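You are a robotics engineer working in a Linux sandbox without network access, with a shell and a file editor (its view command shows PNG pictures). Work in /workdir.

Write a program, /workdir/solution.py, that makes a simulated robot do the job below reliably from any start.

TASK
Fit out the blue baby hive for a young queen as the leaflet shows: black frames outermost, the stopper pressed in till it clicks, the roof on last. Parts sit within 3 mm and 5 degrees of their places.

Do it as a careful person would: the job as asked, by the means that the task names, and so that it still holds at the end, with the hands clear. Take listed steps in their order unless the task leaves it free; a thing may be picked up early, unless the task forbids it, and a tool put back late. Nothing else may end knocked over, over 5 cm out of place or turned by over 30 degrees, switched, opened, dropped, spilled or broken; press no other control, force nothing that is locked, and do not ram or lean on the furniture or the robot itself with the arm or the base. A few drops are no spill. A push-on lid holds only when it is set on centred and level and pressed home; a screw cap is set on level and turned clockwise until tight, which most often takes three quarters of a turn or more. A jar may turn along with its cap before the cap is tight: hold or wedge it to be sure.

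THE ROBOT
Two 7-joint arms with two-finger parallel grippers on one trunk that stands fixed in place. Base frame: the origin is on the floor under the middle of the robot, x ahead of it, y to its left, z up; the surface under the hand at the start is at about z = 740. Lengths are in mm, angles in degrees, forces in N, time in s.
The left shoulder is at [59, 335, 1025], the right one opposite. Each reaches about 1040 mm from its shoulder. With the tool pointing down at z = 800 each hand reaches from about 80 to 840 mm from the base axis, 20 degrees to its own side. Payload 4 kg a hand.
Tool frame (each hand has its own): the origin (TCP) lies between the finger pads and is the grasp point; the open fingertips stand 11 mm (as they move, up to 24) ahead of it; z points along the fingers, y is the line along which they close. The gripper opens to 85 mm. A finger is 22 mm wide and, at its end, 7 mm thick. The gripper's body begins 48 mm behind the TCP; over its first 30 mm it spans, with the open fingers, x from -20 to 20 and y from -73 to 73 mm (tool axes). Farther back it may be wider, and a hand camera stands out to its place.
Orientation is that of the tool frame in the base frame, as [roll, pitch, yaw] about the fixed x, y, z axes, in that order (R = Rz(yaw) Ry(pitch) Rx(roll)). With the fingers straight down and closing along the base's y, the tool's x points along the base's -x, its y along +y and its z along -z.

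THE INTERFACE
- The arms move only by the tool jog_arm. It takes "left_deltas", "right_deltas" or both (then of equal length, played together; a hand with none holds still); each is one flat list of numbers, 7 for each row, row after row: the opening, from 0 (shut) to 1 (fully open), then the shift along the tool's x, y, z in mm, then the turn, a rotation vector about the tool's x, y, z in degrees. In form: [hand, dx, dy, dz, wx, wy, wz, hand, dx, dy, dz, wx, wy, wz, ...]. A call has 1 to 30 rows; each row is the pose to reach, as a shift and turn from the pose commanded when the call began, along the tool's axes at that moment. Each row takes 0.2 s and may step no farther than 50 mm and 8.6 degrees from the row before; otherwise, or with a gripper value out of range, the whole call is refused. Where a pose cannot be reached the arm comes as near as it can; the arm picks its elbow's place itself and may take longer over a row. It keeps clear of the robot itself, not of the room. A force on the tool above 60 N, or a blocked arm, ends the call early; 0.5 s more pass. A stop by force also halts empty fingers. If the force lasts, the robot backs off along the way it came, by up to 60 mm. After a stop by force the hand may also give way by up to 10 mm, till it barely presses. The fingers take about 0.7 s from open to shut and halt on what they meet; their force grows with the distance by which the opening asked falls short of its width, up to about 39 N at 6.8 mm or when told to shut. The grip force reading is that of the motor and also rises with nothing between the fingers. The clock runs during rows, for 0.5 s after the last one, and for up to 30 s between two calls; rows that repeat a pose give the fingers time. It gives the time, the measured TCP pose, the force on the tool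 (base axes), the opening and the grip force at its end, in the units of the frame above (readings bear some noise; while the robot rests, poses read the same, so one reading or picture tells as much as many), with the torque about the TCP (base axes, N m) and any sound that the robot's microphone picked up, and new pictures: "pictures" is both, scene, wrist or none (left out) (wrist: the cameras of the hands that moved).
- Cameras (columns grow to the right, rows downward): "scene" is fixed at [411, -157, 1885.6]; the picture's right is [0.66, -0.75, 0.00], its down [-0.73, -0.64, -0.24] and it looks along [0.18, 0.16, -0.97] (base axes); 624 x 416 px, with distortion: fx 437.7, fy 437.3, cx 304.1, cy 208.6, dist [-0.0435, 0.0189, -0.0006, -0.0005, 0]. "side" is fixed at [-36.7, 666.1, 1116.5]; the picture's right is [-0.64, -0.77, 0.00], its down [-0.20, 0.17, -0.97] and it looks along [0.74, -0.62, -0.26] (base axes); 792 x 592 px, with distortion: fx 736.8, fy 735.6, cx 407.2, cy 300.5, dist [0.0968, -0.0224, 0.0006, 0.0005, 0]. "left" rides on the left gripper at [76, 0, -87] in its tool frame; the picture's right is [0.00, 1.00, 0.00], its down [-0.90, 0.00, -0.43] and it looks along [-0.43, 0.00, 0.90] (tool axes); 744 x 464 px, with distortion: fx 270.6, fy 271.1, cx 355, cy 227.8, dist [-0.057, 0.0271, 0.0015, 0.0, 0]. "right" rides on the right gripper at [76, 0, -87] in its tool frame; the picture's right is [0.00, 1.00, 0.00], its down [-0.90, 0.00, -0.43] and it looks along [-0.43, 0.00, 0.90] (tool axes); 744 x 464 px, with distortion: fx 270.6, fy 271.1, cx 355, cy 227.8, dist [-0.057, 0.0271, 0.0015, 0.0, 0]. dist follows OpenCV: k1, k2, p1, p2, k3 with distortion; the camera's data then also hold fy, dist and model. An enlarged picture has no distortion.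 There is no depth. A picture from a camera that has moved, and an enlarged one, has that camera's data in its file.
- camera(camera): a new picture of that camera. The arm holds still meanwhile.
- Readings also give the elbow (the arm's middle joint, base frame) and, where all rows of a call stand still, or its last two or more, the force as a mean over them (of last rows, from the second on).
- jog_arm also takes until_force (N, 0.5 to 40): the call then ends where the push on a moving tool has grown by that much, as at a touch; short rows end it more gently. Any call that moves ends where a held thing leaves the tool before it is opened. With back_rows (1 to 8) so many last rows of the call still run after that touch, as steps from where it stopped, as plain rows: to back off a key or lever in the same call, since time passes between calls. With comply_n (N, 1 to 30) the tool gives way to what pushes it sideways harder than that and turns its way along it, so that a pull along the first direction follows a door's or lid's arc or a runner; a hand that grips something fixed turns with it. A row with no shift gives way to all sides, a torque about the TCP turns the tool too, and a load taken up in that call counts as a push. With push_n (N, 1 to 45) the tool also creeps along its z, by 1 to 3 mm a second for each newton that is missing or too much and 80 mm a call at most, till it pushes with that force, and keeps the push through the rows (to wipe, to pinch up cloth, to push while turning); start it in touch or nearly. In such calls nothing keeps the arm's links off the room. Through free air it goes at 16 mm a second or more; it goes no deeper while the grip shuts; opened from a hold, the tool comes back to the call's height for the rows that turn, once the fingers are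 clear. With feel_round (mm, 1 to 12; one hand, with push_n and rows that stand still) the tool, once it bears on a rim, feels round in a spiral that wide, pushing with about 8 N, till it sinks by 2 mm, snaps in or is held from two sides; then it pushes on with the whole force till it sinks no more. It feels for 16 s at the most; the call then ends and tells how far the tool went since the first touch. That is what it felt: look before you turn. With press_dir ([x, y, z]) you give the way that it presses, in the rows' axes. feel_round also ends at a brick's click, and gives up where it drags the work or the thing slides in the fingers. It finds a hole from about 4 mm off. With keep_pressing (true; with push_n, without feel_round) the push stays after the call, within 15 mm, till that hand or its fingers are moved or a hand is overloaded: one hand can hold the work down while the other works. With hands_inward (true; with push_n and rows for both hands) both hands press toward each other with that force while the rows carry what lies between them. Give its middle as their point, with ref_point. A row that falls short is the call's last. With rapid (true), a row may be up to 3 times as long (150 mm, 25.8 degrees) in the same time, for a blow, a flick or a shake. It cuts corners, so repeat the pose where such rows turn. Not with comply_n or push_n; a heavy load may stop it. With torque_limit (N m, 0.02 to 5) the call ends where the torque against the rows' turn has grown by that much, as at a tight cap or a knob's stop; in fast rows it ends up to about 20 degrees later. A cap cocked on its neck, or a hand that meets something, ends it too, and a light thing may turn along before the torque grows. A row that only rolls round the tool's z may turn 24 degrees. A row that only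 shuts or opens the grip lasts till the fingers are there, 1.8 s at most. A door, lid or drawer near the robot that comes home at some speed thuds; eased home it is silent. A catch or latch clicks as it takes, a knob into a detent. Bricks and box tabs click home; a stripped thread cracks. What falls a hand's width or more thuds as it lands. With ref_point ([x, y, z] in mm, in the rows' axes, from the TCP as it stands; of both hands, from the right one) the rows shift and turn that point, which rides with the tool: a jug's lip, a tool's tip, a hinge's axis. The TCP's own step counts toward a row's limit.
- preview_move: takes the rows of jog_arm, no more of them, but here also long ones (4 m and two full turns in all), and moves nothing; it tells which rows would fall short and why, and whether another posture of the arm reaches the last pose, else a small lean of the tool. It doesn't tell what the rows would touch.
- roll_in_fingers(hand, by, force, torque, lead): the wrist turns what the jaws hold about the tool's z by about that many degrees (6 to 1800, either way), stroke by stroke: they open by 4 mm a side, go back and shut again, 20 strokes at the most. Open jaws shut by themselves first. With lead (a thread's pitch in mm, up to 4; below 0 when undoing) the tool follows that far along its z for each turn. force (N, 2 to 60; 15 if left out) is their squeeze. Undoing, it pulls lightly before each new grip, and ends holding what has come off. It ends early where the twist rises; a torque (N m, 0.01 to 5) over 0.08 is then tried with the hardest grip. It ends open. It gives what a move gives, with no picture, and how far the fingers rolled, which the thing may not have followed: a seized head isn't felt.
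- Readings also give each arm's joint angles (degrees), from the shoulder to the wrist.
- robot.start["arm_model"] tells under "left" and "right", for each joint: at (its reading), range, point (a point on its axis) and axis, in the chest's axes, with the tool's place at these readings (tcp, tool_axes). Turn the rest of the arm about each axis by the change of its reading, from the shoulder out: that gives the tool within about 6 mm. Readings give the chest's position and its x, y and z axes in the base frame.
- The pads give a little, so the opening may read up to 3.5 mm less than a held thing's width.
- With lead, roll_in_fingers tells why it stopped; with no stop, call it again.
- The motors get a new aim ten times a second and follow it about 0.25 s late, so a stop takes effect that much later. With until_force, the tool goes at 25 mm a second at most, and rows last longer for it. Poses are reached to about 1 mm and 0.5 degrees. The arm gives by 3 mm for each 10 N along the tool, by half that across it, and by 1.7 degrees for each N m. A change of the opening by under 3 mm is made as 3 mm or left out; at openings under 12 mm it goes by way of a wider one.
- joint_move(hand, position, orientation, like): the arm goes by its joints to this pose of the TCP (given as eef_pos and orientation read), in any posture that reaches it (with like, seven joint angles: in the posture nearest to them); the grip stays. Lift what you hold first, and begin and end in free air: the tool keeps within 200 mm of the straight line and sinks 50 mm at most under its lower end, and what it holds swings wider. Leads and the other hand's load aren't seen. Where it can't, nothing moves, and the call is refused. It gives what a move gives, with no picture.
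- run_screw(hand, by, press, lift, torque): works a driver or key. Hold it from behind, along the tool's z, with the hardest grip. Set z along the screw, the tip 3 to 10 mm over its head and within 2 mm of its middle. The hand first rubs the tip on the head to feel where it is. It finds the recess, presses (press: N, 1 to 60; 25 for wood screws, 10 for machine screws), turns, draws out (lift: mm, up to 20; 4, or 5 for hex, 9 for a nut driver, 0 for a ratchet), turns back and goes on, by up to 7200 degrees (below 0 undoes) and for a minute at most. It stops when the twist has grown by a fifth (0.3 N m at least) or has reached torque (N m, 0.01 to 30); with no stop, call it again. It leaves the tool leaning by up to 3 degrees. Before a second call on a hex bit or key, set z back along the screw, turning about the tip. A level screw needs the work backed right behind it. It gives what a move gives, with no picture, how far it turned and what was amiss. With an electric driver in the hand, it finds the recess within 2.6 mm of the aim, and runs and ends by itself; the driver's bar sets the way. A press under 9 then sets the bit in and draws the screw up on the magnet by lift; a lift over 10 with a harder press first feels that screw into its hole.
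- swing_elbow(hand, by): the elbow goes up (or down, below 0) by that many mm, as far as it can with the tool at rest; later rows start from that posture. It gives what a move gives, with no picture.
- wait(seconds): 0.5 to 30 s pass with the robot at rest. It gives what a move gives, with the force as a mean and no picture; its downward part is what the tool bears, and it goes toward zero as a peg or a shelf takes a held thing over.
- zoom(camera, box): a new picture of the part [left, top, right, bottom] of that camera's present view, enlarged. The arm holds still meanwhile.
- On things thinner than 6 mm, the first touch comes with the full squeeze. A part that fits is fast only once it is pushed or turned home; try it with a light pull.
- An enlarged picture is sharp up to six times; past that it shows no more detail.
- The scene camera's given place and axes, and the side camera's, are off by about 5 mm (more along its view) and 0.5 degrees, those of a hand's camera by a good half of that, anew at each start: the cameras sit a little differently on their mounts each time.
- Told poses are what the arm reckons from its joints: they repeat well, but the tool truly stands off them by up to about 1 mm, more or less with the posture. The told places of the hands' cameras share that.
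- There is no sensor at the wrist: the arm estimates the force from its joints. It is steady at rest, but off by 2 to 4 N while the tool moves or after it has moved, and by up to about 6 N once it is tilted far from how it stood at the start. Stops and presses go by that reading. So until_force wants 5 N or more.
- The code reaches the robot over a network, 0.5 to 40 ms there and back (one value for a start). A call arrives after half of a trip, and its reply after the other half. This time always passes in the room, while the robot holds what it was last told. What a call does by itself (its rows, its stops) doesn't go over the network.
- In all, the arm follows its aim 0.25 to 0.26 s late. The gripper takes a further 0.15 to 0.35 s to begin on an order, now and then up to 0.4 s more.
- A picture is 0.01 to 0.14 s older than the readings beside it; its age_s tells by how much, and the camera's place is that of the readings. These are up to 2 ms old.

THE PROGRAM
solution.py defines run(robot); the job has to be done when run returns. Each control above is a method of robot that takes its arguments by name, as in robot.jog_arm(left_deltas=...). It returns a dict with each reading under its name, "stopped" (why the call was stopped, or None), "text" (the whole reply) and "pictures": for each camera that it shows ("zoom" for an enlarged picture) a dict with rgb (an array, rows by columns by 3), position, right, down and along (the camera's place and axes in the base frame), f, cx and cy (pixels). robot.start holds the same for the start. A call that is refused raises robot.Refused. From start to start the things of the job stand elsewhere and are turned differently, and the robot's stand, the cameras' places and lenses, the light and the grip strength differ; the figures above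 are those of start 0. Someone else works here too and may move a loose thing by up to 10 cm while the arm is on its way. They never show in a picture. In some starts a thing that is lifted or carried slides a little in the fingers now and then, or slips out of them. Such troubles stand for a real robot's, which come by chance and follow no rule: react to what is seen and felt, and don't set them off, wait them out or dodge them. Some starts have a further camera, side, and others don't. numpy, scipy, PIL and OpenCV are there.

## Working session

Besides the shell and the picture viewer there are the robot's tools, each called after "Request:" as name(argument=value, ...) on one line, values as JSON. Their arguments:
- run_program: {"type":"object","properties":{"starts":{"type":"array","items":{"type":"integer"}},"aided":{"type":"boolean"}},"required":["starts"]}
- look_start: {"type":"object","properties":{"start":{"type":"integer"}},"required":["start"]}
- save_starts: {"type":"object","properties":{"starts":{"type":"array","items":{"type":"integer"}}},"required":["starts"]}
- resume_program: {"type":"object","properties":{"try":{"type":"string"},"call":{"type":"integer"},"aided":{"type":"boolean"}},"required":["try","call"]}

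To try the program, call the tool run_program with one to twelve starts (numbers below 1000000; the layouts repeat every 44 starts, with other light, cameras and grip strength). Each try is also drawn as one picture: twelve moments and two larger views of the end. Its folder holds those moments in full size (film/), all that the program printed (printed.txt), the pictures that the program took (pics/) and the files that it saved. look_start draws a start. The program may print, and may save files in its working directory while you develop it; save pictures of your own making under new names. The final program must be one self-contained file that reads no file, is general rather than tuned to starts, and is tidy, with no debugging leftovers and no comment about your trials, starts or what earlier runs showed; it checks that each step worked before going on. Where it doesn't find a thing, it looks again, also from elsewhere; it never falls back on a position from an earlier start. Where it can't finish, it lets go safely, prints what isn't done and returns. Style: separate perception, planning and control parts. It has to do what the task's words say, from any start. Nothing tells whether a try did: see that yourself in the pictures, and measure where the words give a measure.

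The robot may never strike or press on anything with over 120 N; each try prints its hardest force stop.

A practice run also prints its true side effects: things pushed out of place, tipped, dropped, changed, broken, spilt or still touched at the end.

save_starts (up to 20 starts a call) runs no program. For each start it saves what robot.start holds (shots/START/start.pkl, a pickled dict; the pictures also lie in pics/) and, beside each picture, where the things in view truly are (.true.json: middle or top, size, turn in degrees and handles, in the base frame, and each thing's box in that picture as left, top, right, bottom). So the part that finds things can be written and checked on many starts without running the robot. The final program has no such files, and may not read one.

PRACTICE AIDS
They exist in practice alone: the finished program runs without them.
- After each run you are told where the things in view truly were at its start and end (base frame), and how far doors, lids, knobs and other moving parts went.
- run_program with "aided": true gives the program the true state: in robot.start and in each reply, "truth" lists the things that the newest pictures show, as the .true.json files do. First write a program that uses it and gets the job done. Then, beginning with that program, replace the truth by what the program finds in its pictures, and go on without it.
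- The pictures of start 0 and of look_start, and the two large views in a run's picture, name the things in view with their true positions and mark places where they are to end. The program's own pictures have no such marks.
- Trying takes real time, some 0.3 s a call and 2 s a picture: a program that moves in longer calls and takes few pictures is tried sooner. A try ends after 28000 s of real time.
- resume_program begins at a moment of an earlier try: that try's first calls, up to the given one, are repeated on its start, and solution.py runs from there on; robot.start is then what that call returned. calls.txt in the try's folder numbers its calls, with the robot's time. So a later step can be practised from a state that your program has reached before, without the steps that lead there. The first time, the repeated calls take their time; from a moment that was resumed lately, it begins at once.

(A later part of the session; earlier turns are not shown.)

```bash
cd /workdir; cat src/e_hunt.py src/f_scene.py
```

```text
def colour_bins(rgb):
    """The cell of each pixel in a table of two colour ratios and brightness."""
    logs = np.log(np.asarray(rgb, np.float32) + 8)
    values = ((logs[..., 0] - logs[..., 1] + 2.4) / 0.05, (logs[..., 2] - logs[..., 1] + 3.0) / 0.07,
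              (logs.max(-1) - 2.0) / 0.35)
    return np.ravel_multi_index([value.astype(int) for value in values], COLOUR_TABLE, mode="clip")


def colour_shares(bins, blur):
    """How often each cell of the colour table is met, smoothed."""
    counts = np.bincount(bins, minlength=np.prod(COLOUR_TABLE)).reshape(COLOUR_TABLE)
    return gaussian_filter(counts / max(len(bins), 1), blur, mode="nearest").ravel()


def joined(first, second):
    return [np.concatenate(pair) for pair in zip(first, second)]


class Backdrop:
    """A view at half its size, with the known thing that each pixel shows and its depth."""

    FAR = 2000.0

    def __init__(self, view, things):
        self.view = view
        image = cv2.pyrDown(view.image)
        self.bins, self.edges = colour_bins(image), np.dstack(edge_directions(image))
        grid = np.stack(np.meshgrid(*(np.arange(1.0, size, 4) for size in view.size)), -1)
        rays = np.dstack([(grid - view.principal) / view.focal, np.ones(grid.shape[:2])])
        far = apply(view.pose, self.FAR * rays.reshape(-1, 3))
        fronts = np.array([np.zeros(len(far))] + [
            thing.shape.front(apply(inv(thing.pose), far), apply(inv(thing.pose), view.eye), -0.5)
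            for thing in things + view.grippers])
        self.labels, self.depth = (
            cv2.resize(layer.reshape(grid.shape[:2]).astype(np.float32), image.shape[1::-1],
                       interpolation=cv2.INTER_NEAREST)
            for layer in (fronts.argmax(0), self.FAR * (1 - fronts.max(0))))
        self.depth[[0, -1]] = self.depth[:, [0, -1]] = 0

    def cells(self, local):
        """The pixel of each point (camera axes, along axis 1), and whether it lies in the open."""
        rows, columns = self.depth.shape
        depth = np.maximum(local[:, 2], 1)
        scale = np.float32(self.view.focal / 2) / depth
        x, y = (np.clip(local[:, axis] * scale + np.float32(self.view.principal[axis] / 2 + 0.5),
                        0, size - 1).astype(np.int32) for axis, size in enumerate((columns, rows)))
        cells = y * columns + x
        return cells, depth < self.depth.ravel()[cells] + 2


class Hunt:
    """The search for a part that may lie in any pose.

    A pose scores by covering pixels that look more like the part than like what is known
    to be there, and by laying its outline along edges. Poses are rotations and middles.
    """

    def __init__(self, views, thing, others, palette):
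        self.thing, self.random = thing, np.random.default_rng(3)
        self.backdrops = [Backdrop(view, others) for view in views]
        self._sample(thing.shape, list(palette))
        own = np.array([colour_shares(np.concatenate(bins), (1.0, 1.0, 1.5)) for bins in palette.values()])
        bins = np.concatenate([backdrop.bins.ravel() for backdrop in self.backdrops])
        labels = np.concatenate([backdrop.labels.ravel() for backdrop in self.backdrops])
        usual = np.zeros(len(bins))
        for label in np.unique(labels):
            region = labels == label
            usual[region] = colour_shares(bins[region], (1.0, 1.0, 1.0))[bins[region]]
        gains = np.clip(np.log((own[:, bins] + 2e-5) / (usual + 2e-5)) / 2, -1, 1).astype(np.float32)
        self.gains = np.split(gains, len(views), axis=1)

    def _sample(self, shape, colours):
        """Picks points on faces and edges, and weighs them for each direction of view."""
        faces = np.flatnonzero(np.isin(shape.face_colour, colours))[:160]
        edges = np.flatnonzero(~shape.concave | shape.drawn)
        edges = edges[self.random.permutation(len(edges))[:200]]
        self.classes = np.array([colours.index(colour) for colour in shape.face_colour[faces]])
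        self.faces, self.edges = ((points - shape.centre).T.astype(np.float32)
                                  for points in (shape.face[faces], shape.edge[edges]))
        self.tangents = shape.tangent[edges].T.astype(np.float32)
        self.directions = unit(self.random.normal(size=(400, 3)))
        self.face_weights, self.edge_weights = [], []
        for direction in self.directions:
            eye = shape.centre + 400 * direction
            facing = np.maximum(shape.face_normal[faces] @ direction, 0)
            first, second = shape.first[edges] @ direction, shape.second[edges] @ direction
            kind = np.where(first * second < 0, 1.0, 0.4 * shape.sharp[edges] + 0.7 * shape.drawn[edges])
            foreshortening = np.linalg.norm(np.cross(shape.tangent[edges], direction), axis=1)
            self.face_weights.append(facing * ~shape.hides(shape.face[faces], eye))
            self.edge_weights.append(kind * foreshortening * ~shape.hides(shape.edge[edges], eye))
        self.face_weights, self.edge_weights = (
            np.float32(weights / np.sum(weights, 1).mean())
            for weights in (self.face_weights, self.edge_weights))

    def score(self, rotations, middles, blur=None):
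        """Scores poses by colour and, given a blur in mm, by edges too."""
        total = np.zeros(len(middles))
        for backdrop, gains in zip(self.backdrops, self.gains):
            back = inv(backdrop.view.pose)
            turns, places = np.float32(back[:3, :3] @ rotations), np.float32(apply(back, middles))
            towards_eye = -np.einsum("mij,mi->mj", turns, unit(places))
            aspect = (towards_eye @ self.directions.T).argmax(1)
            cells, seen = backdrop.cells(turns @ self.faces + places[:, :, None])
            total += (gains[self.classes, cells] * seen * self.face_weights[aspect]).sum(1)
            if blur is None:
                continue
            pixels = max(0.6, blur * backdrop.view.focal / 2 / np.median(places[:, 2]))
            edges = cv2.GaussianBlur(backdrop.edges, (0, 0), pixels).reshape(-1, 2) * pixels ** 0.5
            local, along = turns @ self.edges + places[:, :, None], turns @ self.tangents
            cells, seen = backdrop.cells(local)
            x, y = (along[:, axis] * local[:, 2] - along[:, 2] * local[:, axis] for axis in (0, 1))
            match = (edges[cells, 0] * (y * y - x * x) - edges[cells, 1] * 2 * x * y) / (x * x + y * y + 1)
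            total += 2 * ((match - 0.08) * seen * self.edge_weights[aspect]).sum(1)
        return total / len(self.backdrops)

    def _above_table(self, rotations, middles):
        shape = self.thing.shape
        feet = middles[:, 2] + (rotations[:, 2] @ (shape.corners - shape.centre).T).min(1)
        return middles + np.outer(np.maximum(TABLE_Z - feet, 0), UP)

    def _seeds(self, low, high, count):
        """Random poses round the points of a box that have the part's colours in the views."""
        points = self.random.uniform(low, high, (200000, 3))
        votes = np.zeros(len(points))
        for backdrop, gains in zip(self.backdrops, self.gains):
            cells, seen = backdrop.cells(apply(inv(backdrop.view.pose), points))
            votes += gains.max(0)[cells] * seen
        chances = np.exp(8 * votes / len(self.backdrops))
        points = points[self.random.choice(len(points), count, p=chances / chances.sum())]
        rotations = Rotation.random(count, random_state=self.random).as_matrix()
        level = np.c_[self.random.normal(0, 0.12, (count // 4, 2)), self.random.uniform(0, 7, count // 4)]
        rotations[:count // 4] = Rotation.from_euler("xyz", level).as_matrix()
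        within = self.faces.T[self.random.integers(self.faces.shape[1], size=count)]
        return rotations, self._above_table(rotations, points - 0.7 * np.einsum("mij,mj->mi", rotations, within))

    def _climb(self, rotations, middles, reaches, brood=24):
        """Improves each pose on its own by random changes of the given sizes in mm."""
        rows = np.arange(len(middles)) * brood
        for reach in reaches:
            changes = self.random.normal(size=(len(rows) * brood, 6)) * reach
            changes *= self.random.random(changes.shape) < 0.6
            changes[rows] = 0
            turns = Rotation.from_rotvec(changes[:, 3:] * 1.6 / self.thing.shape.radius).as_matrix()
            rotations = np.repeat(rotations, brood, axis=0) @ turns
            middles = self._above_table(rotations, np.repeat(middles, brood, axis=0) + changes[:, :3])
            scores = self.score(rotations, middles, blur=reach / 2)
            best = rows + scores.reshape(-1, brood).argmax(1)
            rotations, middles = rotations[best], middles[best]
        order = np.argsort(-scores[best])
        return rotations[order], middles[order]

    def _distinct(self, rotations, middles, count):
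        """The first poses that differ from each other."""
        twins = np.array([twin[:3, :3] for twin in self.thing.twins()])
        kept = []
        for index, (rotation, middle) in enumerate(zip(rotations, middles)):
            alike = np.einsum("kij,tij->kt", rotations[kept], rotation @ twins).max(1) > 2.85
            near = np.linalg.norm(middles[kept] - middle, axis=1) < 0.2 * self.thing.shape.radius
            if len(kept) < count and not (alike & near).any():
                kept.append(index)
        return rotations[kept], middles[kept]

    def _scattered(self, hints, count=25):
        """Poses round each of the hints."""
        rotations = np.repeat([hint[:3, :3] for hint in hints], count, axis=0)
        middles = np.repeat([apply(hint, self.thing.shape.centre) for hint in hints], count, axis=0)
        changes = self.random.normal(size=(len(middles), 6)) * (18, 18, 6, 5, 5, 10)
        return Rotation.from_rotvec(changes[:, 3:], degrees=True).as_matrix() @ rotations, middles + changes[:, :3]

    def _flipped(self, rotations, middles):
        """Poses turned by right angles in all ways about the middle of the part's surface."""
        flips, offset = Rotation.create_group("O").as_matrix(), self.faces.mean(1)
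        flipped = (rotations[:, None] @ flips).reshape(-1, 3, 3)
        return flipped, np.repeat(middles + rotations @ offset, len(flips), axis=0) - flipped @ offset

    def guesses(self, low, high, hints, count=8):
        """The most likely poses of the part within a box or near one of the hints."""
        rotations, middles = self._seeds(low, high, 60000)
        scores = np.concatenate([self.score(rotations[first:first + 5000], middles[first:first + 5000])
                                 for first in range(0, len(middles), 5000)])
        best = np.argsort(-scores)[:2000]
        poses = joined(self._distinct(rotations[best], middles[best], 200), self._scattered(hints))
        coarse = self.thing.shape.radius / 8
        rotations, middles = self._distinct(*self._climb(*poses, np.geomspace(coarse, coarse / 2, 8)), 40)
        poses = joined((rotations, middles), self._flipped(rotations[:4], middles[:4]))
        poses = self._climb(*self._distinct(*poses, 120), np.geomspace(coarse / 1.5, 1, 14))
        return [pose(rotation, middle - rotation @ self.thing.shape.centre)
                for rotation, middle in zip(*self._distinct(*poses, count))]

    def rate(self, thing):
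        return self.score(thing.pose[None, :3, :3], thing.middle()[None], blur=0.5)[0]


class Scene:
    """The things of the job, and which of them rest on which."""

    def __init__(self):
        self.hive = Thing("hive", HIVE)
        self.board = Thing("comb board", COMB_BOARD)
        self.table = Thing("table", TABLE, shift(z=TABLE_Z))
        self.excluder = Thing("queen excluder", EXCLUDER, symmetry=180)
        self.feeder = Thing("feeder", FEEDER, symmetry=180)
        self.fondants = [Thing("fondant block", FONDANT, symmetry=180, reversible=True)
                         for _ in range(2)]
        self.black_frames = [Thing("black frame", BLACK_FRAME, symmetry=180) for _ in range(2)]
        self.comb_frames = [Thing("comb frame", COMB_FRAME, symmetry=180) for _ in range(3)]
        self.entrance = Thing("entrance slide", ENTRANCE_SLIDE)
        self.vent = Thing("vent slide", VENT_SLIDE)
        self.cover = Thing("inner cover", COVER)
        self.stopper = Thing("stopper", STOPPER, symmetry=1e-3)
        self.roof = Thing("roof", ROOF, symmetry=180)
        self.inner_parts = [*self.black_frames, *self.comb_frames, self.excluder, self.feeder,
                            *self.fondants, self.entrance, self.vent]
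        self.top_parts = [self.roof, self.cover, self.stopper]
        self.seats = {}
        self.last_seen = {}
        self.palettes = defaultdict(lambda: defaultdict(list))

    def known(self):
        things = [self.hive, self.board, *self.inner_parts, *self.top_parts]
        return [thing for thing in things if thing.pose is not None]

    def lose(self, thing):
        """Forgets a thing's pose, but not where to look for it."""
        if thing.pose is not None:
            self.last_seen[thing] = thing.at(thing.pose)
        self.seats.pop(thing, None)
        thing.pose = None

    def skyline(self, held):
        """The height above which a hand meets nothing; a lost part may lie on top of all others."""
        tops = [thing.box()[:, 2].max() for thing in self.known() if thing not in held]
        lost = any(thing.pose is None for thing in self.last_seen if thing is not self.board)
        return max(tops + [TABLE_Z + RIM_Z]) + (100 if lost else 25)

    def learn(self, views, thing):
        """Notes the colours that a thing has in this light."""
        for colour, rgb in face_colours(views, thing, self.known()):
            self.palettes[thing.shape][colour].append(colour_bins(rgb))

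    def seat(self, part, base):
        self.seats[part] = base, inv(base.pose) @ part.pose

    def follow(self):
        """Takes the things that rest on others along with them."""
        for part, (base, relative) in self.seats.items():
            part.pose = base.pose @ relative

    def riders(self, base):
        direct = [part for part, (under, _) in self.seats.items() if under is base]
        return direct + [rider for part in direct for rider in self.riders(part)]

    def in_hive(self, part):
        return (abs(apply(inv(self.hive.pose), part.middle())[:2]) < HIVE.high[:2]).all()

    def holders(self, thing):
        """The poses in which the comb board's holders would keep a thing."""
        if self.board.pose is None:
            return []
        return [self.board.pose @ shift(*place) for place in HOLDERS.get(thing.shape, ())]

    def others(self, thing):
        """All known things but this one and those that rest on it."""
        left_out = [thing] + self.riders(thing)
        return [other for other in self.known() if other not in left_out]

    def search(self, views, thing, region, spread=STANDING):
        """Looks for a thing that stands anywhere in a region; tells whether it was found."""
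        others = self.others(thing)
        found = best_match(views, thing, self.holders(thing), others, spread)
        if found is None:
            heights = (0.0,) if thing in (self.hive, self.board) else (BOARD_THICKNESS, 0.0)
            spots = [spot for view in views for spot in candidates(
                view, thing.shape, shift(z=TABLE_Z + heights[0]), region, max(thing.symmetry, 1), 4)]
            flips = (0, 180) if thing.symmetry == 360 else (0,)
            guesses = [spot @ upright(0, 0, height - heights[0], flip)
                       for spot in spots for height in heights for flip in flips]
            found = best_match(views, thing, guesses, others, spread)
        if found is not None:
            thing.pose = found
            self.follow()
            self.learn(views, thing)
        return found is not None

    def find_table_edge(self, views, spot):
        """Fits the table's front edge near a spot; tells whether it was found."""
        guesses = [shift(spot[0] + offset, spot[1], TABLE_Z) for offset in range(-80, 81, 20)]
        found = best_match(views, self.table, guesses, self.known(), TABLE_EDGE)
        if found is not None:
            self.table.pose = found
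        return found is not None

    def landing(self, falling):
        """The pose at which a thing that falls straight down first meets something."""
        while headroom(falling, self.known()) > 3:
            falling = falling.at(shift(z=-3) @ falling.pose)
        return falling.pose

    def hunt(self, views, part, low, high, hints):
        """Poses in which a part may lie within a box, with their evidence, the best first."""
        others = self.others(part)
        hunt = Hunt(views, part, others, self.palettes[part.shape])
        rated = []
        for guess in [*hints, *hunt.guesses(low, high, hints)]:
            trial = part.at(guess)
            proof = fit_loosely(views, trial, others)
            sunk = np.clip(-1.5 - headroom(trial, others), 0, 8)
            merit = hunt.rate(trial) + 2 * proof.edges + 0.3 * np.log1p(proof.length) - 0.05 * sunk
            trial.pose = resting(trial, others)
            if not overlaps(trial, others):
                rated.append((merit + 0.03 * trial.pose[2, 2], proof, trial))
        return [(trial, proof) for _, proof, trial in sorted(rated, key=lambda each: -each[0])]

    def confirm(self, views, thing, spread=STANDING):
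        """Fits a thing near its known pose; tells whether the last view shows it there."""
        known = thing.pose
        fit(views, thing, self.known(), spread)
        seen = evidence(views[-1:], thing, self.known()).confirms
        if seen:
            self.learn(views[-1:], thing)
        else:
            thing.pose = known
        self.follow()
        return seen

    def confirm_fallen(self, views, part):
        """Fits a fallen part near its known pose; tells whether the views show it there."""
        trial, others = part.at(part.pose), self.others(part)
        seen = fit_loosely(views, trial, others).proves
        if seen:
            part.pose = resting(trial, others)
        return seen

    def track(self, views, thing, *spreads, least=0.0):
        """Fits a thing near its known pose, which stays if the views don't bear out a new one."""
        trial = thing.at(thing.pose)
        proof = fit(views, trial, [other for other in self.known() if other is not thing], *spreads)
        if not proof.confirms or proof.score < least:
            return False
        thing.pose = trial.pose
        if thing in self.seats:
            self.seat(thing, self.seats[thing][0])
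        self.follow()
        return True

    def settle(self, views, part, place, heights):
        """Fits a part in its place or, if it clearly stands higher, there; tells if it was seen."""
        others, seated = self.others(part), part.at(place)
        proof = fit(views, seated, others, SEATED)
        found = best_match(views, part, [shift(z=height) @ place for height in heights], others, SETTLED)
        rival = 0.0 if found is None else evidence(views, part.at(found), others).edges
        if proof.confirms and proof.edges > rival - 0.07:
            found = seated.pose
        if found is not None:
            part.pose = found
        return found is not None

    def register(self, own, watching):
        """Finds the hive in a watching view and, if they show it well, in the working hand's own.

        The two arms reckon a little differently. Returns what takes the watcher's reckoning
        into the worker's, or None if the hive isn't seen.
        """
        if not self.track([watching], self.hive, NUDGED, SHOVED):
            return None
        watched = self.hive.pose
        if evidence(own, self.hive, self.known()).length > 900:
            self.track(own, self.hive, (1.5, 1.5, 1.5, 0.15, 0.15, 0.3), least=0.45)
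        return self.hive.pose @ inv(watched)
```

```bash
cd /workdir; cat src/d_vision.py
```

```text
# ======================================================================
# Perception
# ======================================================================

# Ranges of log(red / green), log(blue / green) and brightness.
COLOURS = {
    "blue": ((-1.4, -0.1), (-0.08, 0.8), (15, 255)),
    "green": ((-2.5, -0.25), (-2.0, -0.1), (5, 255)),
    "red": ((0.65, 3.0), (-1.2, 0.4), (30, 255)),
    "orange": ((0.42, 1.1), (-3.0, -0.3), (45, 255)),
    "yellow": ((0.0, 0.4), (-3.0, -0.85), (45, 255)),
    "brown": ((0.3, 1.2), (-1.4, -0.05), (20, 220)),
    "wood": ((0.08, 0.55), (-1.5, -0.25), (45, 255)),
    "cream": ((-0.1, 0.2), (-0.6, 0.04), (60, 255)),
    "white": ((-0.16, 0.18), (-0.28, 0.12), (70, 255)),
    "grey": ((-0.14, 0.16), (-0.16, 0.16), (55, 255)),
    "black": ((-0.45, 0.65), (-0.7, 0.55), (0, 100)),
}
COLOUR_TABLE = (96, 58, 11)

# How far a pose may be off, along and about the thing's x, y and z.
STANDING = (4.0, 4.0, 1.0, 1.5, 1.5, 4.0)
ROUGHLY = (4.0, 4.0, 4.0, 1.0, 1.0, 4.0)
SETTLED = (2.0, 2.0, 2.5, 1.5, 1.5, 2.0)
SEATED = (1.0, 1.0, 0.3, 0.7, 0.7, 1.5)
NUDGED = (1.5, 1.5, 0.5, 0.15, 0.15, 0.7)
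SHOVED = (8.0, 8.0, 0.5, 0.15, 0.15, 4.0)
FALLEN = (2.5, 2.5, 2.5, 4.0, 4.0, 4.0)
TABLE_EDGE = (8.0, 0.1, 0.1, 0.01, 0.01, 2.5)
VIEW_SLACK = (0.8, 0.8, 0.8, 0.3, 0.3, 0.3)


def colour_match(rgb, colour):
    """How well pixels fit a named colour, from 0 to 1."""
    logs = np.log(np.asarray(rgb, np.float32) + 8)
    values = (logs[..., 0] - logs[..., 1], logs[..., 2] - logs[..., 1], rgb.max(-1))
    miss = sum((np.maximum(np.maximum(low - value, value - high), 0) / scale) ** 2
               for value, (low, high), scale in zip(values, COLOURS[colour], (0.07, 0.1, 25)))
    return np.exp(-miss)


def camera_pose(picture):
    axes = np.c_[picture["right"], picture["down"], picture["along"]]
    return pose(nearest_rotation(axes), picture["position"])


class View:
    """An undistorted picture, its camera's pose, and the grippers as they stood."""

    def __init__(self, picture, correction, grippers):
        self.image = picture["rgb"].astype(np.float32)
        self.size = np.array(self.image.shape[1::-1])
        self.told = camera_pose(picture)
        self.pose = self.told @ correction
        self.focal = picture["f"]
        self.principal = np.array([picture["cx"], picture["cy"]])
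        self.grippers = grippers

    @property
    def eye(self):
        return self.pose[:3, 3]

    def pixels(self, local):
        return local[..., :2] / np.maximum(local[..., 2:], 1.0) * self.focal + self.principal

    def project(self, points):
        return self.pixels(apply(inv(self.pose), points))

    def sample(self, pixels):
        return cv2.remap(self.image, pixels.astype(np.float32), None, cv2.INTER_LINEAR,
                         borderMode=cv2.BORDER_REPLICATE)

    def sees(self, points, things):
        """Which points lie in the picture with none of the things before them."""
        local = apply(inv(self.pose), points)
        pixels = self.pixels(local)
        seen = (local[:, 2] > 20) & (pixels > 4).all(1) & (pixels < self.size - 5).all(1)
        for thing in list(things) + self.grippers:
            index, back = np.flatnonzero(seen), inv(thing.pose)
            skin = -1.0 if thing in self.grippers else 0.15
            seen[index] = ~thing.shape.hides(apply(back, points[index]), apply(back, self.eye), skin)
        return seen


class Outline:
    """The edges of one thing that one view should show."""

    def __init__(self, view, thing, others, most=700):
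        self.view, self.thing = view, thing
        shape = thing.shape
        rays = unit(apply(inv(thing.pose), view.eye) - shape.edge)
        first, second = (rays * shape.first).sum(1), (rays * shape.second).sum(1)
        border = (first * second < 0) & ~shape.concave
        crease = (np.minimum(first, second) > 0.08) & shape.sharp & ~shape.concave
        across = abs((rays * shape.tangent).sum(1)) < 0.97
        index = np.flatnonzero((border | crease | shape.concave) & across)
        blockers = [thing] + [other for other in others if other is not thing]
        index = index[view.sees(thing.points(shape.edge[index]), blockers)]
        self.length = len(index) * shape.spacing
        if len(index) > most:
            index = index[np.linspace(0, len(index) - 1, most).astype(int)]
        self.points, self.tangents = shape.edge[index], shape.tangent[index]
        self.outward = unit(shape.first + shape.second)[index]
        self.colours = np.where(border[index], shape.edge_colour[index], "")
        bevel = (shape.first * shape.second).sum(1) > 0.5
        weights = np.where(shape.concave | bevel, 0.25, 0.6)
        self.weights = np.where(border | shape.drawn, 1.0, weights)[index]

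    def linearise(self):
        """Projects the points; finds how they move along their normals in the picture."""
        view = self.view
        to_camera = inv(view.pose) @ self.thing.pose
        local = apply(to_camera, self.points)
        self.pixels = view.pixels(local)
        along = unit(view.pixels(apply(to_camera, self.points + 0.1 * self.tangents)) - self.pixels)
        normals = along[:, ::-1] * (-1, 1)
        outward = view.pixels(apply(to_camera, self.points + 0.1 * self.outward)) - self.pixels
        self.normals = normals * np.where((normals * outward).sum(1) < 0, -1, 1)[:, None]
        depth = local[:, 2:]
        slope = np.c_[self.normals, -(self.normals * local[:, :2]).sum(1, keepdims=True) / depth]
        slope *= view.focal / depth
        own = slope @ to_camera[:3, :3]
        arms = self.points - self.thing.shape.centre
        self.jacobian = np.c_[own, np.radians(np.cross(arms, own))]
        self.scale = view.focal / np.median(depth)

    def scan(self, reach):
        """Strength and exact offset of the picture's edges within reach pixels of each point."""
        offsets = np.arange(-reach - 4, reach + 5.0)
        line = self.pixels[:, None] + offsets[:, None] * self.normals[:, None]
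        along = self.normals[:, None, ::-1] * (-1, 1)
        profile = sum(self.view.sample(line + step * along) for step in (-2.4, -1.2, 0, 1.2, 2.4)) / 5
        slope = np.linalg.norm(profile[:, 4:-2] - profile[:, 2:-4], axis=2)
        before, here, after = slope[:, :-2], slope[:, 1:-1], slope[:, 2:]
        contrast = here / (profile[:, 4:-4].mean(2) + 45)
        strength = np.where((here >= before) & (here > after), contrast ** 2 / (contrast ** 2 + 0.008), 0)
        for colour in set(self.colours) - {""}:
            rows = self.colours == colour
            strength[rows] *= 0.35 + 0.65 * colour_match(profile[rows, 1:-7], colour)
        exact = 0.5 * (before - after) / np.minimum(before - 2 * here + after, -1e-6)
        return strength, offsets[4:-4] + np.clip(exact, -0.5, 0.5)

    def nearest(self, millimetres):
        """Strength and offset of the most likely edge near each point, and the reach used."""
        reach = max(2, round(millimetres * self.scale))
        strength, offsets = self.scan(reach)
        best = (strength * np.exp(-(offsets / reach) ** 2)).argmax(1)
        rows = np.arange(len(best))
        return strength[rows, best], offsets[rows, best], reach


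def outlines(views, thing, others, most=700):
    found = [Outline(view, thing, others, most) for view in views]
    return [outline for outline in found if len(outline.points) >= 4]


def nudge(thing, twist):
    """Shifts a thing along its own axes and turns it about its middle."""
    middle = shift(*thing.shape.centre)
    thing.pose = thing.pose @ middle @ from_twist(twist) @ inv(middle)


def snap(views, thing, others, spread, crowd=1500):
    """Moves a thing, by up to about twice the spread, to where its edges fit best."""
    spread = np.asarray(spread, float)
    parts = outlines(views, thing, others, most=220)
    if not parts:
        return
    scans = []
    for part in parts:
        part.linearise()
        reach = int(np.clip(2.2 * np.linalg.norm(part.jacobian * spread, axis=1).max(), 4, 110))
        scans.append((part.scan(reach)[0].astype(np.float32), reach))
    total = sum(part.weights.sum() for part in parts)
    random = np.random.default_rng(1)
    tries = random.normal(size=(crowd, 6))
    tries[0] = 0
    extent = max(spread[:3].max(), np.radians(spread[3:].max()) * thing.shape.radius * 0.6)
    for share in (0.3, 0.2, 0.13, 0.08, 0.05):
        score = -0.006 * (tries ** 2).sum(1)
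        for part, (strength, reach) in zip(parts, scans):
            blur = max(0.8, share * extent * part.scale)
            table = cv2.dilate(strength, np.ones((1, 2 * round(blur * 0.7) + 1), np.uint8))
            table = cv2.GaussianBlur(table, (2 * round(2 * blur) + 1, 1), 0.7 * blur)
            table = np.pad(table, ((0, 0), (1, 1)))
            columns = np.rint((tries * spread) @ part.jacobian.T).astype(int) + reach + 1
            score += table[np.arange(len(table)), np.clip(columns, 0, 2 * reach + 2)] @ part.weights / total
        best = tries[np.argsort(-score)[:crowd // 30]]
        tries = np.repeat(best, 30, axis=0) + share * random.normal(size=(30 * len(best), 6))
        tries[::30] = best
    nudge(thing, best[0] * spread)


def refine(views, thing, others, spread):
    """Least squares fit of a thing to the edges close to its own."""
    parts = outlines(views, thing, others)
    prior, moved = 1 / np.square(spread), np.zeros(6)
    for millimetres in (1.5, 1.2, 1.0, 0.8, 0.8):
        normal, gradient = np.diag(prior), -prior * moved
        for part in parts:
            part.linearise()
            strength, offsets, reach = part.nearest(millimetres)
            weights = 0.6 * part.weights * strength / (1 + (offsets / max(0.7, reach / 3.5)) ** 2) ** 2
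            normal += part.jacobian.T @ (part.jacobian * weights[:, None])
            gradient += part.jacobian.T @ (weights * offsets)
        step = np.linalg.solve(normal, gradient)
        moved += step
        nudge(thing, step)


@dataclass
class Evidence:
    """How well a thing's pose is borne out: by edges, by colour, and by how many mm of edge."""
    edges: float
    colour: float
    length: float

    @property
    def score(self):
        return self.edges * (0.25 + 0.75 * self.colour) * min(1.0, self.length / 60)

    @property
    def identifies(self):
        """Whether it tells the thing from others of its shape."""
        return self.edges > 0.42 and self.colour > 0.5 and self.length > 30

    @property
    def confirms(self):
        """Whether it is enough for a thing that is known to be there."""
        return self.identifies or self.edges > 0.62 and self.colour > 0.2 and self.length > 60

    @property
    def proves(self):
        """Whether it is enough for a thing that was free to take any pose."""
        return self.confirms and self.edges > 0.52


def face_colours(views, thing, others):
    """The pixels that show a thing's faces, under the name of each face's colour."""
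    points, colours = thing.points(thing.shape.face), thing.shape.face_colour
    for view in views:
        seen = view.sees(points, [thing] + [other for other in others if other is not thing])
        for colour in set(colours[seen]):
            yield colour, view.sample(view.project(points[seen & (colours == colour)])[None])[0]


def evidence(views, thing, others):
    parts = outlines(views, thing, others)
    found = total = 0.0
    for part in parts:
        part.linearise()
        strength, offsets, _ = part.nearest(1.0)
        found += part.weights @ (strength * (abs(offsets) < max(1.1, 0.55 * part.scale)))
        total += part.weights.sum()
    matches = [match for colour, rgb in face_colours(views, thing, others) if colour
               for match in colour_match(rgb, colour)]
    return Evidence(found / max(total, 1e-9), float(np.mean(matches)) if matches else 1.0,
                    sum(part.length for part in parts))


def fit(views, thing, others, *spreads):
    """Fits one thing at its present pose and within each spread round it; keeps the best."""
    start, trials = thing.pose, []
    for spread in (None, *spreads):
        thing.pose = start
        if spread is not None:
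            snap(views, thing, others, spread)
            snap(views, thing, others, np.minimum(spread, (1.5, 1.5, 1.5, 2, 2, 2)))
        refine(views, thing, others, spreads[0] if spread is None else spread)
        trials.append((evidence(views, thing, others), thing.pose))
    proof, thing.pose = max(trials, key=lambda trial: trial[0].score)
    return proof


def fit_loosely(views, thing, others):
    """Fits a fallen thing to views from many postures, which disagree by a millimetre or so."""
    fit(views, thing, others, FALLEN)
    proofs = []
    for view in views:
        shifted = thing.at(thing.pose)
        snap([view], shifted, others, VIEW_SLACK, crowd=150)
        refine([view], shifted, others, VIEW_SLACK)
        proofs.append(astuple(evidence([view], shifted, others)))
    edges, colours, lengths = np.transpose(proofs)
    shares = lengths / max(lengths.sum(), 1e-9)
    return Evidence(edges @ shares, colours @ shares, lengths.sum())


def edge_directions(image):
    """Cosine and sine of twice the direction across a picture's edges; zero where it is flat."""
    level = image.mean(2, keepdims=True) + 45
    dx, dy = (cv2.Sobel(image, cv2.CV_32F, *order) / level / 4 for order in ((1, 0), (0, 1)))
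    xx, yy, xy = (dx * dx).sum(2), (dy * dy).sum(2), (dx * dy).sum(2)
    return [part / (xx + yy + 0.02) for part in (xx - yy, 2 * xy)]


class PlanView:
    """A view redrawn as seen from straight above, true at one height."""

    STEP = 2.0

    def __init__(self, view, height, region):
        (x0, x1), (y0, y1) = region
        xs, ys = np.arange(x0, x1, self.STEP), np.arange(y0, y1, self.STEP)
        self.grid = np.stack([*np.meshgrid(xs, ys), np.full((len(ys), len(xs)), height)], -1)
        coarse = self.grid[::4, ::4]
        seen = view.sees(coarse.reshape(-1, 3), []).reshape(coarse.shape[:2]).astype(np.float32)
        self.seen = cv2.resize(seen, (len(xs), len(ys)))
        self.image = view.sample(view.project(self.grid))
        self.edges = [self.seen * part for part in edge_directions(self.image)]

    def correlate(self, image, points, weights):
        cells = np.rint(points[:, :2] / self.STEP).astype(int)
        half = abs(cells).max() + 1
        kernel = np.zeros((2 * half + 1, 2 * half + 1), np.float32)
        np.add.at(kernel, (cells[:, 1] + half, cells[:, 0] + half), weights)
        return cv2.filter2D(image, -1, kernel / len(points), borderType=cv2.BORDER_CONSTANT)


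def top_pattern(shape, rest):
    """Edges and face points at the height that shows most of a resting shape from above."""
    eye = apply(inv(rest), UP * 1e4)
    edge, tangent = apply(rest, shape.edge), shape.tangent @ rest[:3, :3].T
    shown = ~shape.hides(shape.edge, eye, -0.0) | ~shape.hides(apply(inv(rest), edge + UP), eye)
    shown &= shape.sharp & (abs(tangent[:, 2]) < 0.6)
    heights = edge[shown, 2]
    height = max(heights, key=lambda z: (abs(heights - z) < 2).sum() + z / 2)
    shown &= abs(edge[:, 2] - height) < 4
    low, high = edge[shown].min(0), edge[shown].max(0)
    cells = np.random.default_rng(2).uniform(low, high, (1500, 3))
    cells[:, 2] = height - 1
    local = apply(inv(rest), cells)
    inside = (shape.distance(local) < 0) & (shape.distance(apply(inv(rest), cells + 6 * UP)) > 0)
    colours = list(shape.edge_colour[shown])
    return height, edge[shown], tangent[shown], cells[inside], max(set(colours), key=colours.count)


def candidates(view, shape, rest, region, yaw_range, count):
    """Likely poses of a shape that rests as given, shifted and turned within a region."""
    height, edge, tangent, face, colour = top_pattern(shape, rest)
    plan = PlanView(view, height, region)
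    coloured = (colour_match(plan.image, colour) * plan.seen).astype(np.float32)
    edges = [cv2.GaussianBlur(part, (0, 0), 0.9) for part in plan.edges]
    span = np.linalg.norm(edge[:, :2], axis=1).max()
    best, best_yaw = np.zeros(plan.seen.shape), np.zeros(plan.seen.shape)
    for yaw in np.arange(0, yaw_range, min(12.0, np.degrees(4.0 / span))):
        points = apply(turn("z", yaw), edge)
        doubled = 2 * (np.arctan2(tangent[:, 1], tangent[:, 0]) + np.radians(yaw + 90))
        score = (plan.correlate(edges[0], points, np.cos(doubled))
                 + plan.correlate(edges[1], points, np.sin(doubled)))
        score = np.maximum(score + 0.1, 0) * (0.1 + plan.correlate(coloured, apply(turn("z", yaw), face), 1))
        best_yaw[score > best] = yaw
        best = np.maximum(best, score)
    poses = []
    for _ in range(count):
        row, column = np.unravel_index(best.argmax(), best.shape)
        poses.append(upright(*plan.grid[row, column, :2], 0, best_yaw[row, column]) @ rest)
        best[max(row - 4, 0):row + 5, max(column - 4, 0):column + 5] = 0
    return poses


def best_match(views, thing, guesses, others, spread):
    """The pose near one of the guesses that the views bear out best, or None."""
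    trials = [thing.at(guess) for guess in guesses]
    others = [other for other in others if other is not thing]
    scored = [(fit(views, trial, others, spread), trial) for trial in trials]
    for proof, trial in sorted(scored, key=lambda pair: -pair[0].score):
        if proof.identifies and not overlaps(trial, others):
            return trial.pose
    return None


def mount_error(sightings, hive):
    """How a hand camera sits off its told place, from the hive as seen in several views.

    A sighting is the camera's told pose and the hive's pose in that camera. Also sets the hive.
    """
    middle, start = shift(*hive.shape.centre), hive.pose

    def hive_pose(values):
        level = upright(*start[:2, 3], TABLE_Z, yaw_of(start))
        return level @ from_twist(values[6:])

    def residuals(values):
        back = inv(hive_pose(values) @ middle)
        misses = [to_twist(back @ told @ from_twist(values[:6]) @ seen @ middle)
                  / (0.6, 0.6, 0.6, 0.2, 0.2, 0.2) for told, seen in sightings]
        return np.r_[np.ravel(misses), values / (2.5, 2.5, 3.5, 0.3, 0.3, 0.3, 50, 50, 0.7, 0.1, 0.1, 20)]

    values = least_squares(residuals, np.zeros(12), loss="soft_l1").x
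    hive.pose = hive_pose(values)
    return from_twist(values[:6])
```

```bash
cd /workdir; cat dev/build.py dev/trace.py dev/goon.py dev/drop.py dev/x_one.py dev/L.sh dev/ed.py; cat dev/resume.py | head -80; ls runs | tail -30
```

```text
"""python3 dev/build.py [extra.py ...] [RUN:CALL] : concatenates src + dev hooks into solution.py; 'final' for no hooks"""
import sys,glob
src=''.join(open(f).read() for f in sorted(glob.glob('/workdir/src/[a-z]_*.py')))
if sys.argv[1:]!=['final']:
    for f in ['hooks.py']+sys.argv[1:]:
        if ':' in f:
            run,call=f.split(':'); d=sorted(glob.glob('/workdir/runs/'+run+'*'))[-1]
            src+='\n\nSTATE = '+open(f'{d}/state_{call}.txt').read()+f'\nDEV["calls"] = {call}\n'+open('/workdir/dev/resume.py').read()
        else: src+='\n\n'+open('/workdir/dev/'+f).read()
open('/workdir/solution.py','w').write(src)
compile(src,'solution.py','exec'); print(len(src.splitlines()),'lines')
def E_(e): return '%.2f/%.2f/%d' % (e.edges, e.colour, e.length)
def wrapm(cls, name, after=None, before=None):
    f = getattr(cls, name)
    def g(s, *a, **k):
        if before: before(s, *a, **k)
        r = f(s, *a, **k)
        if after: after(r, s, *a, **k)
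        return r
    setattr(cls, name, g)
def rel(step): return to_twist(inv(step.target()) @ step.part.pose)
def a_confirm(r, s, views, thing, *a): mark(views); log('confirm', thing.name, r, P(thing.pose), E_(evidence(views[-1:], thing, s.known())))
def a_search(r, s, views, thing, *a): mark(views); log('search', thing.name, r and P(thing.pose), r and E_(evidence(views, thing, s.known())))
def a_track(r, s, views, thing, *a, **k):
    mark(views); log('track', thing.name, r, [E_(evidence([v], thing, s.known())) for v in views], P(thing.pose) if thing is s.hive else '')
wrapm(Scene, 'confirm', a_confirm); wrapm(Scene, 'search', a_search); wrapm(Scene, 'track', a_track)
wrapm(Job, 'sense', lambda r, s, step, *a: log('  sense', step.part.name, rel(step), 'bias', to_twist(inv(s.scene.hive.pose) @ s.worker.partner.bias @ s.scene.hive.pose), 'hold', P(inv(s.worker.hold))))
def relm(step):
    if step.part.pose is None: return None
    m = shift(*step.part.shape.centre); return to_twist(inv(step.target() @ m) @ step.part.pose @ m)
wrapm(Job, 'inspect', lambda r, s, step: (mark([v for _, v in DEV['views'][-3:]]), log('inspect', step.part.name, r, relm(step)), (r and step.within((2.3, 4))) or print('! inspect', r, step.part.name, relm(step))))
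wrapm(Job, 'lower', before=lambda s, step, drop: log('lower', step.part.name, drop))
wrapm(Job, 'press_home', lambda r, s, step: log('pressed', r))
wrapm(Job, 'take_stock', before=lambda s, arm, *a: s.hive_origin is not None and print('! stock again c%d' % DEV['calls'], arm.hand))
wrapm(Job, 'find_hive_again', before=lambda s, arm: print('! hive again c%d' % DEV['calls'], arm.hand))
_trouble = Trouble.__init__
def _note_trouble(s, *a): _trouble(s, *a); print('! c%d' % DEV['calls'], *a)
Trouble.__init__ = _note_trouble
def truth_log(s):
    for t in DEV.get('last_truth') or []: print('   T', t['name'], t['centre'], t['yaw'], t['tilt'])
wrapm(Job, 'calibrate', lambda r, s, arm: log('mount', arm.hand, to_twist(arm.mount), P(s.scene.hive.pose)))
def save_state(s, step=None):
    sc = s.scene; allt = [sc.hive, sc.board, *sc.inner_parts, *sc.top_parts]
    st = dict(poses=[None if t.pose is None else t.pose.tolist() for t in allt], seats=[(allt.index(p), allt.index(b), r.tolist()) for p, (b, r) in sc.seats.items()], done=[s.steps.index(x) for x in s.done], origin=s.hive_origin.tolist(), seen=[(allt.index(t), p.pose.tolist()) for t, p in sc.last_seen.items()], pal={shape_name(k): {str(c): np.concatenate(b)[::2].tolist() for c, b in v.items()} for k, v in sc.palettes.items()}, arms=[(a.mount.tolist(), a.aim.tolist(), a.opening, a.camera.tolist(), a.bias.tolist()) for a in (s.left, s.right)], start={k: v for k, v in DEV['start'].items() if k in ('arm_model',)}, lens={h: {k: (np.asarray(v).tolist()) for k, v in DEV['start']['pictures'][h].items() if k != 'rgb'} for h in ('left', 'right')})
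    open('state_%d.txt' % DEV['calls'], 'w').write(repr(st))
wrapm(Job, 'fit_part', before=lambda s, step: (log('======', step.part.name), save_state(s)))
wrapm(Job, '__init__', lambda r, s, robot: DEV.update(job=s, start=robot.start))
_plan = plan_hive_pose
def plan_hive_pose(scene, *a):
    r = _plan(scene, *a); log('hive plan', P(scene.hive.pose), '->', P(r)); return r
def a_hunt(r, s, views, part, *a):
    for t, e in r[:4]: log('  hunt', part.name, P(t.pose), t.middle(), E_(e))
    if r:
        old = part.pose; part.pose = r[0][0].pose; mark(views); part.pose = old
def b_hunt(s, views, part, low, high, hints=()):
    with open('hunts.pkl', 'ab') as f: pickle.dump(dict(views=[v.n for v in views], name=part.name, shape=shape_name(part.shape), low=low, high=high, hints=list(hints), others=[(t.name, shape_name(t.shape), t.pose.copy()) for t in s.others(part)], pal={str(c): np.concatenate(b) for c, b in s.palettes[part.shape].items()}, truth=[t for t in DEV.get('last_truth') or []]), f)
wrapm(Scene, 'hunt', a_hunt, b_hunt)
def a_locate(r, s, part):
    names = {'black frame': 'foundation frame', 'stopper': 'feed hole stopper', 'roof': 'hive roof'}
    T = [t for c, t in DEV['truth'].get(names.get(part.name, part.name), []) if c >= DEV['calls'] - 8]
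    t = min(T, key=lambda t: np.linalg.norm(t['centre'] - part.middle())) if T else None
    print('! located c%d v%d' % (DEV['calls'], DEV['n']), part.name, part.middle().round(), 'lean %.0f' % lean_of(part.pose), t and ('err %.1f tilt %s' % (np.linalg.norm(t['centre'] - part.middle()), t['tilt'])))
wrapm(Job, 'locate', a_locate, lambda s, part: s.hive_origin is not None and save_state(s))
def G_(s, p): return p and '%s %s w%.1f ax%d cost %.1f skew%d open%.0f' % ('L' if p.chain is DEV['job'].left.chain else 'R', 'own' if p.grip in s.step.grips else 'any', p.grip.width, abs(p.grip.tool[:3, 1]).argmax(), p.grip.cost, p.skew, p.opening)
def a_pick(r, s, around):
    if s.step not in DEV['job'].steps: return log('bare plan', bool(r))
    height = around.height
    log('plan', s.part.name, G_(s, r), r and P(r.tool(s.part.pose)), r and (r.entry[:3, 3], r.exit[:3, 3]), 'cpu %.1f' % (time.process_time() - DEV['t1']))
    if not r or r.skew or r.grip not in s.step.grips or r.chain is not s.chains[0]:
        print('! plan', G_(s, r))
        with open('plans.pkl', 'ab') as f: pickle.dump(dict(call=DEV['calls'], n=DEV['n'], step=DEV['job'].steps.index(s.step), things=snapshot(), part=s.part.pose, target=s.step.base.pose, height=height, failed=s.failed, table=DEV['job'].scene.table.pose), f)
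wrapm(Fetching, 'pick', a_pick, lambda *a: DEV.update(t1=time.process_time()))
wrapm(Job, 'meet', lambda r, s, pick: log('meet', r, 'hold moved', to_twist(inv(s.worker.grip.tool) @ inv(s.worker.hold))), lambda s, pick: print('! meet c%d v%d' % (DEV['calls'], DEV['n']), 'w%.1f ax%d' % (pick.grip.width, abs(pick.grip.tool[:3, 1]).argmax())))
wrapm(Scene, 'find_table_edge', lambda r, s, views, spot: log('table', r, P(s.table.pose), E_(evidence(views, s.table, s.known()))))
wrapm(Scene, 'confirm_fallen', lambda r, s, views, part: (mark(views), log('confirm_fallen', part.name, r, P(part.pose))))
wrapm(Job, 'take_up', lambda r, s, arm, part, pick: r or print('! take_up failed c%d' % DEV['calls']))
_plan_drag = plan_drag
def plan_drag(f, around):
    t = time.process_time(); r = _plan_drag(f, around); print('! drag c%d' % DEV['calls'], r and ('L' if r[0] is DEV['job'].left.chain else 'R', P(r[1]), r[2].round()), '%.0fs' % (time.process_time() - t)); return r
_nearest = nearest_hive_pose
def nearest_hive_pose(scene):
    r = _nearest(scene); print('! hive nearer', (r - scene.hive.pose)[:2, 3].round()); return r
_run = run
def run(robot): dev_run(robot, _run)
_fit_part = Job.fit_part
def fit_part(s, step):
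    try:
        _fit_part(s, step)
        if step in DEV.get('dropped', ()): print('! RECOVERED', step.part.name)
    except Trouble as t:
        print('! SKIPPING', step.part.name)
        s.withdraw(); s.robot.camera(camera='scene')
        s.done.append(step)
        if step.part.pose is None: step.part.pose = shift(z=-1000)
        for o in s.open_steps():
            if o.base is step.part: s.done.append(o)
            if o.part.pose is None: s.done.append(o); o.part.pose = shift(z=-1000)
Job.fit_part = lambda s, step: step in s.done or fit_part(s, step)
# practice only: lets chosen parts go in mid-carry, to exercise the recovery
DEV['dropped'] = []; DEV['tail'] = 1500
_place = Job.place
def place(s, step):
    rng = DEV.setdefault('rng', np.random.default_rng(int(abs(s.robot.start['left_eef_pos'][0] * 977 + s.robot.start['right_eef_pos'][1] * 131)) + DROP_SEED))
    if step not in DEV['dropped'] and step not in DEV.setdefault('spared', []):
        if rng.random() < DROP_P.get(step.part.name, DROP_P['*']):
            DEV['dropped'].append(step); arm = s.worker
            start, over = arm.raised(arm.aim), arm.raised(arm.tool_for(step.target(step.gates[0])))
            path = eased_path(arm.aim, start, 30) + eased_path(start, over, 30)
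            k = int(rng.integers(5, len(path) - 1)); path = path[:k + 3][-MOST_ROWS:] if len(path[:k + 3]) > MOST_ROWS and False else path[:k + 3]
            if len(path) > MOST_ROWS: arm._play(path[:-20]); k -= len(path) - 20; path = path[-20:]
            back = inv(arm.aim); wide = min(FULL_OPENING, arm.grip.width + 8)
            rows = [float(v) for i, t in enumerate(path) for v in ((wide if i >= k else arm.opening) / FULL_OPENING, *to_twist(back @ t))]
            reply = s.robot.jog_arm(**{arm.hand + '_deltas': rows}); arm.opening = wide; arm.aim = path[-1]
            arm.readings.update(reply); step.part.pose = arm.pose @ arm.hold; arm.load = None
            raise Slipped('DROP %s at %s' % (step.part.name, step.part.middle().round()))
        DEV['spared'].append(step)
    return _place(s, step)
Job.place = place
DEV['tail'] = 2500
def experiment(s):
    try:
        step = s.open_steps()[0]
        s.fit_part(step); print('! RECOVERED', step.part.name)
        if not near_origin(s.scene.hive, s.hive_origin): Job.draw_hive_near(s)
    except (Trouble, s.robot.Refused) as t: print('! FAILED', t)
    s.withdraw()
L () 
{ 
    awk -v a=$2 -v b=$3 '{ if (match($0,/c[0-9]+/)) n=substr($0,RSTART+1,RLENGTH-1)+0; if (n>=a && n<=b) print }' runs/$1/log.txt | cut -c1-${4:-210}
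}
def sub(f,a,b,n=1):
    f='/workdir/src/'+f+'.py' if '/' not in f else f
    s=open(f).read(); assert s.count(a)>=1,(f,a); assert n==0 or s.count(a)==1,('ambiguous',f,a); open(f,'w').write(s.replace(a,b))
def between(f,a,b,new):
    """replaces from the start of a up to (not including) b"""
    f='/workdir/src/'+f+'.py'; s=open(f).read(); i=s.index(a); j=s.index(b,i+1) if b else len(s); open(f,'w').write(s[:i]+new+s[j:])
def restore(robot):
    start = dict(robot.start); start.update(STATE['start'])
    start['pictures'] = {h: dict(l, rgb=np.zeros((464, 744, 3), np.uint8)) for h, l in STATE['lens'].items()}
    if 'left_eef_pos' not in start:
        start = {**robot.wait(seconds=0.5), **start}
    robot.start = start
    s = Job(robot); sc = s.scene; allt = [sc.hive, sc.board, *sc.inner_parts, *sc.top_parts]
    for t, p in zip(allt, STATE['poses']): t.pose = None if p is None else np.array(p)
    for p, b, r in STATE['seats']: sc.seats[allt[p]] = allt[b], np.array(r)
    for i, p in STATE['seen']: sc.last_seen[allt[i]] = allt[i].at(np.array(p) if np.ndim(p) == 2 else shift(*p) @ turn('z', -90) @ shift(*-allt[i].shape.centre))
    for k, v in STATE['pal'].items():
        for c, b in v.items(): sc.palettes[globals()[k]][c].append(np.array(b))
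    s.done = [s.steps[i] for i in STATE['done']]; s.hive_origin = np.array(STATE['origin'])
    for a, (m, aim, o, cam, *b) in zip((s.left, s.right), STATE['arms']): a.mount, a.aim, a.opening, a.camera, a.bias = np.array(m), np.array(aim), o, np.array(cam), np.array(b[0]) if b else np.eye(4)
    return s
def resumed(robot):
    s = restore(robot); s.survey = lambda: None; s.draw_hive_near = lambda: None
    globals().get('experiment', Job.run)(s)
def run(robot): dev_run(robot, resumed)
015_start4
016_start1
017_start1
018_start0
018_start10
018_start11
018_start13
018_start15
018_start16
018_start2
018_start5
018_start6
018_start7
018_start8
018_start9
019_start0
020_start0
020_start13
020_start2
020_start6
021_start0
022_start0
023_start0
024_start2
025_start1
025_start3
025_start4
025_start7
025_start8
025_start9
```

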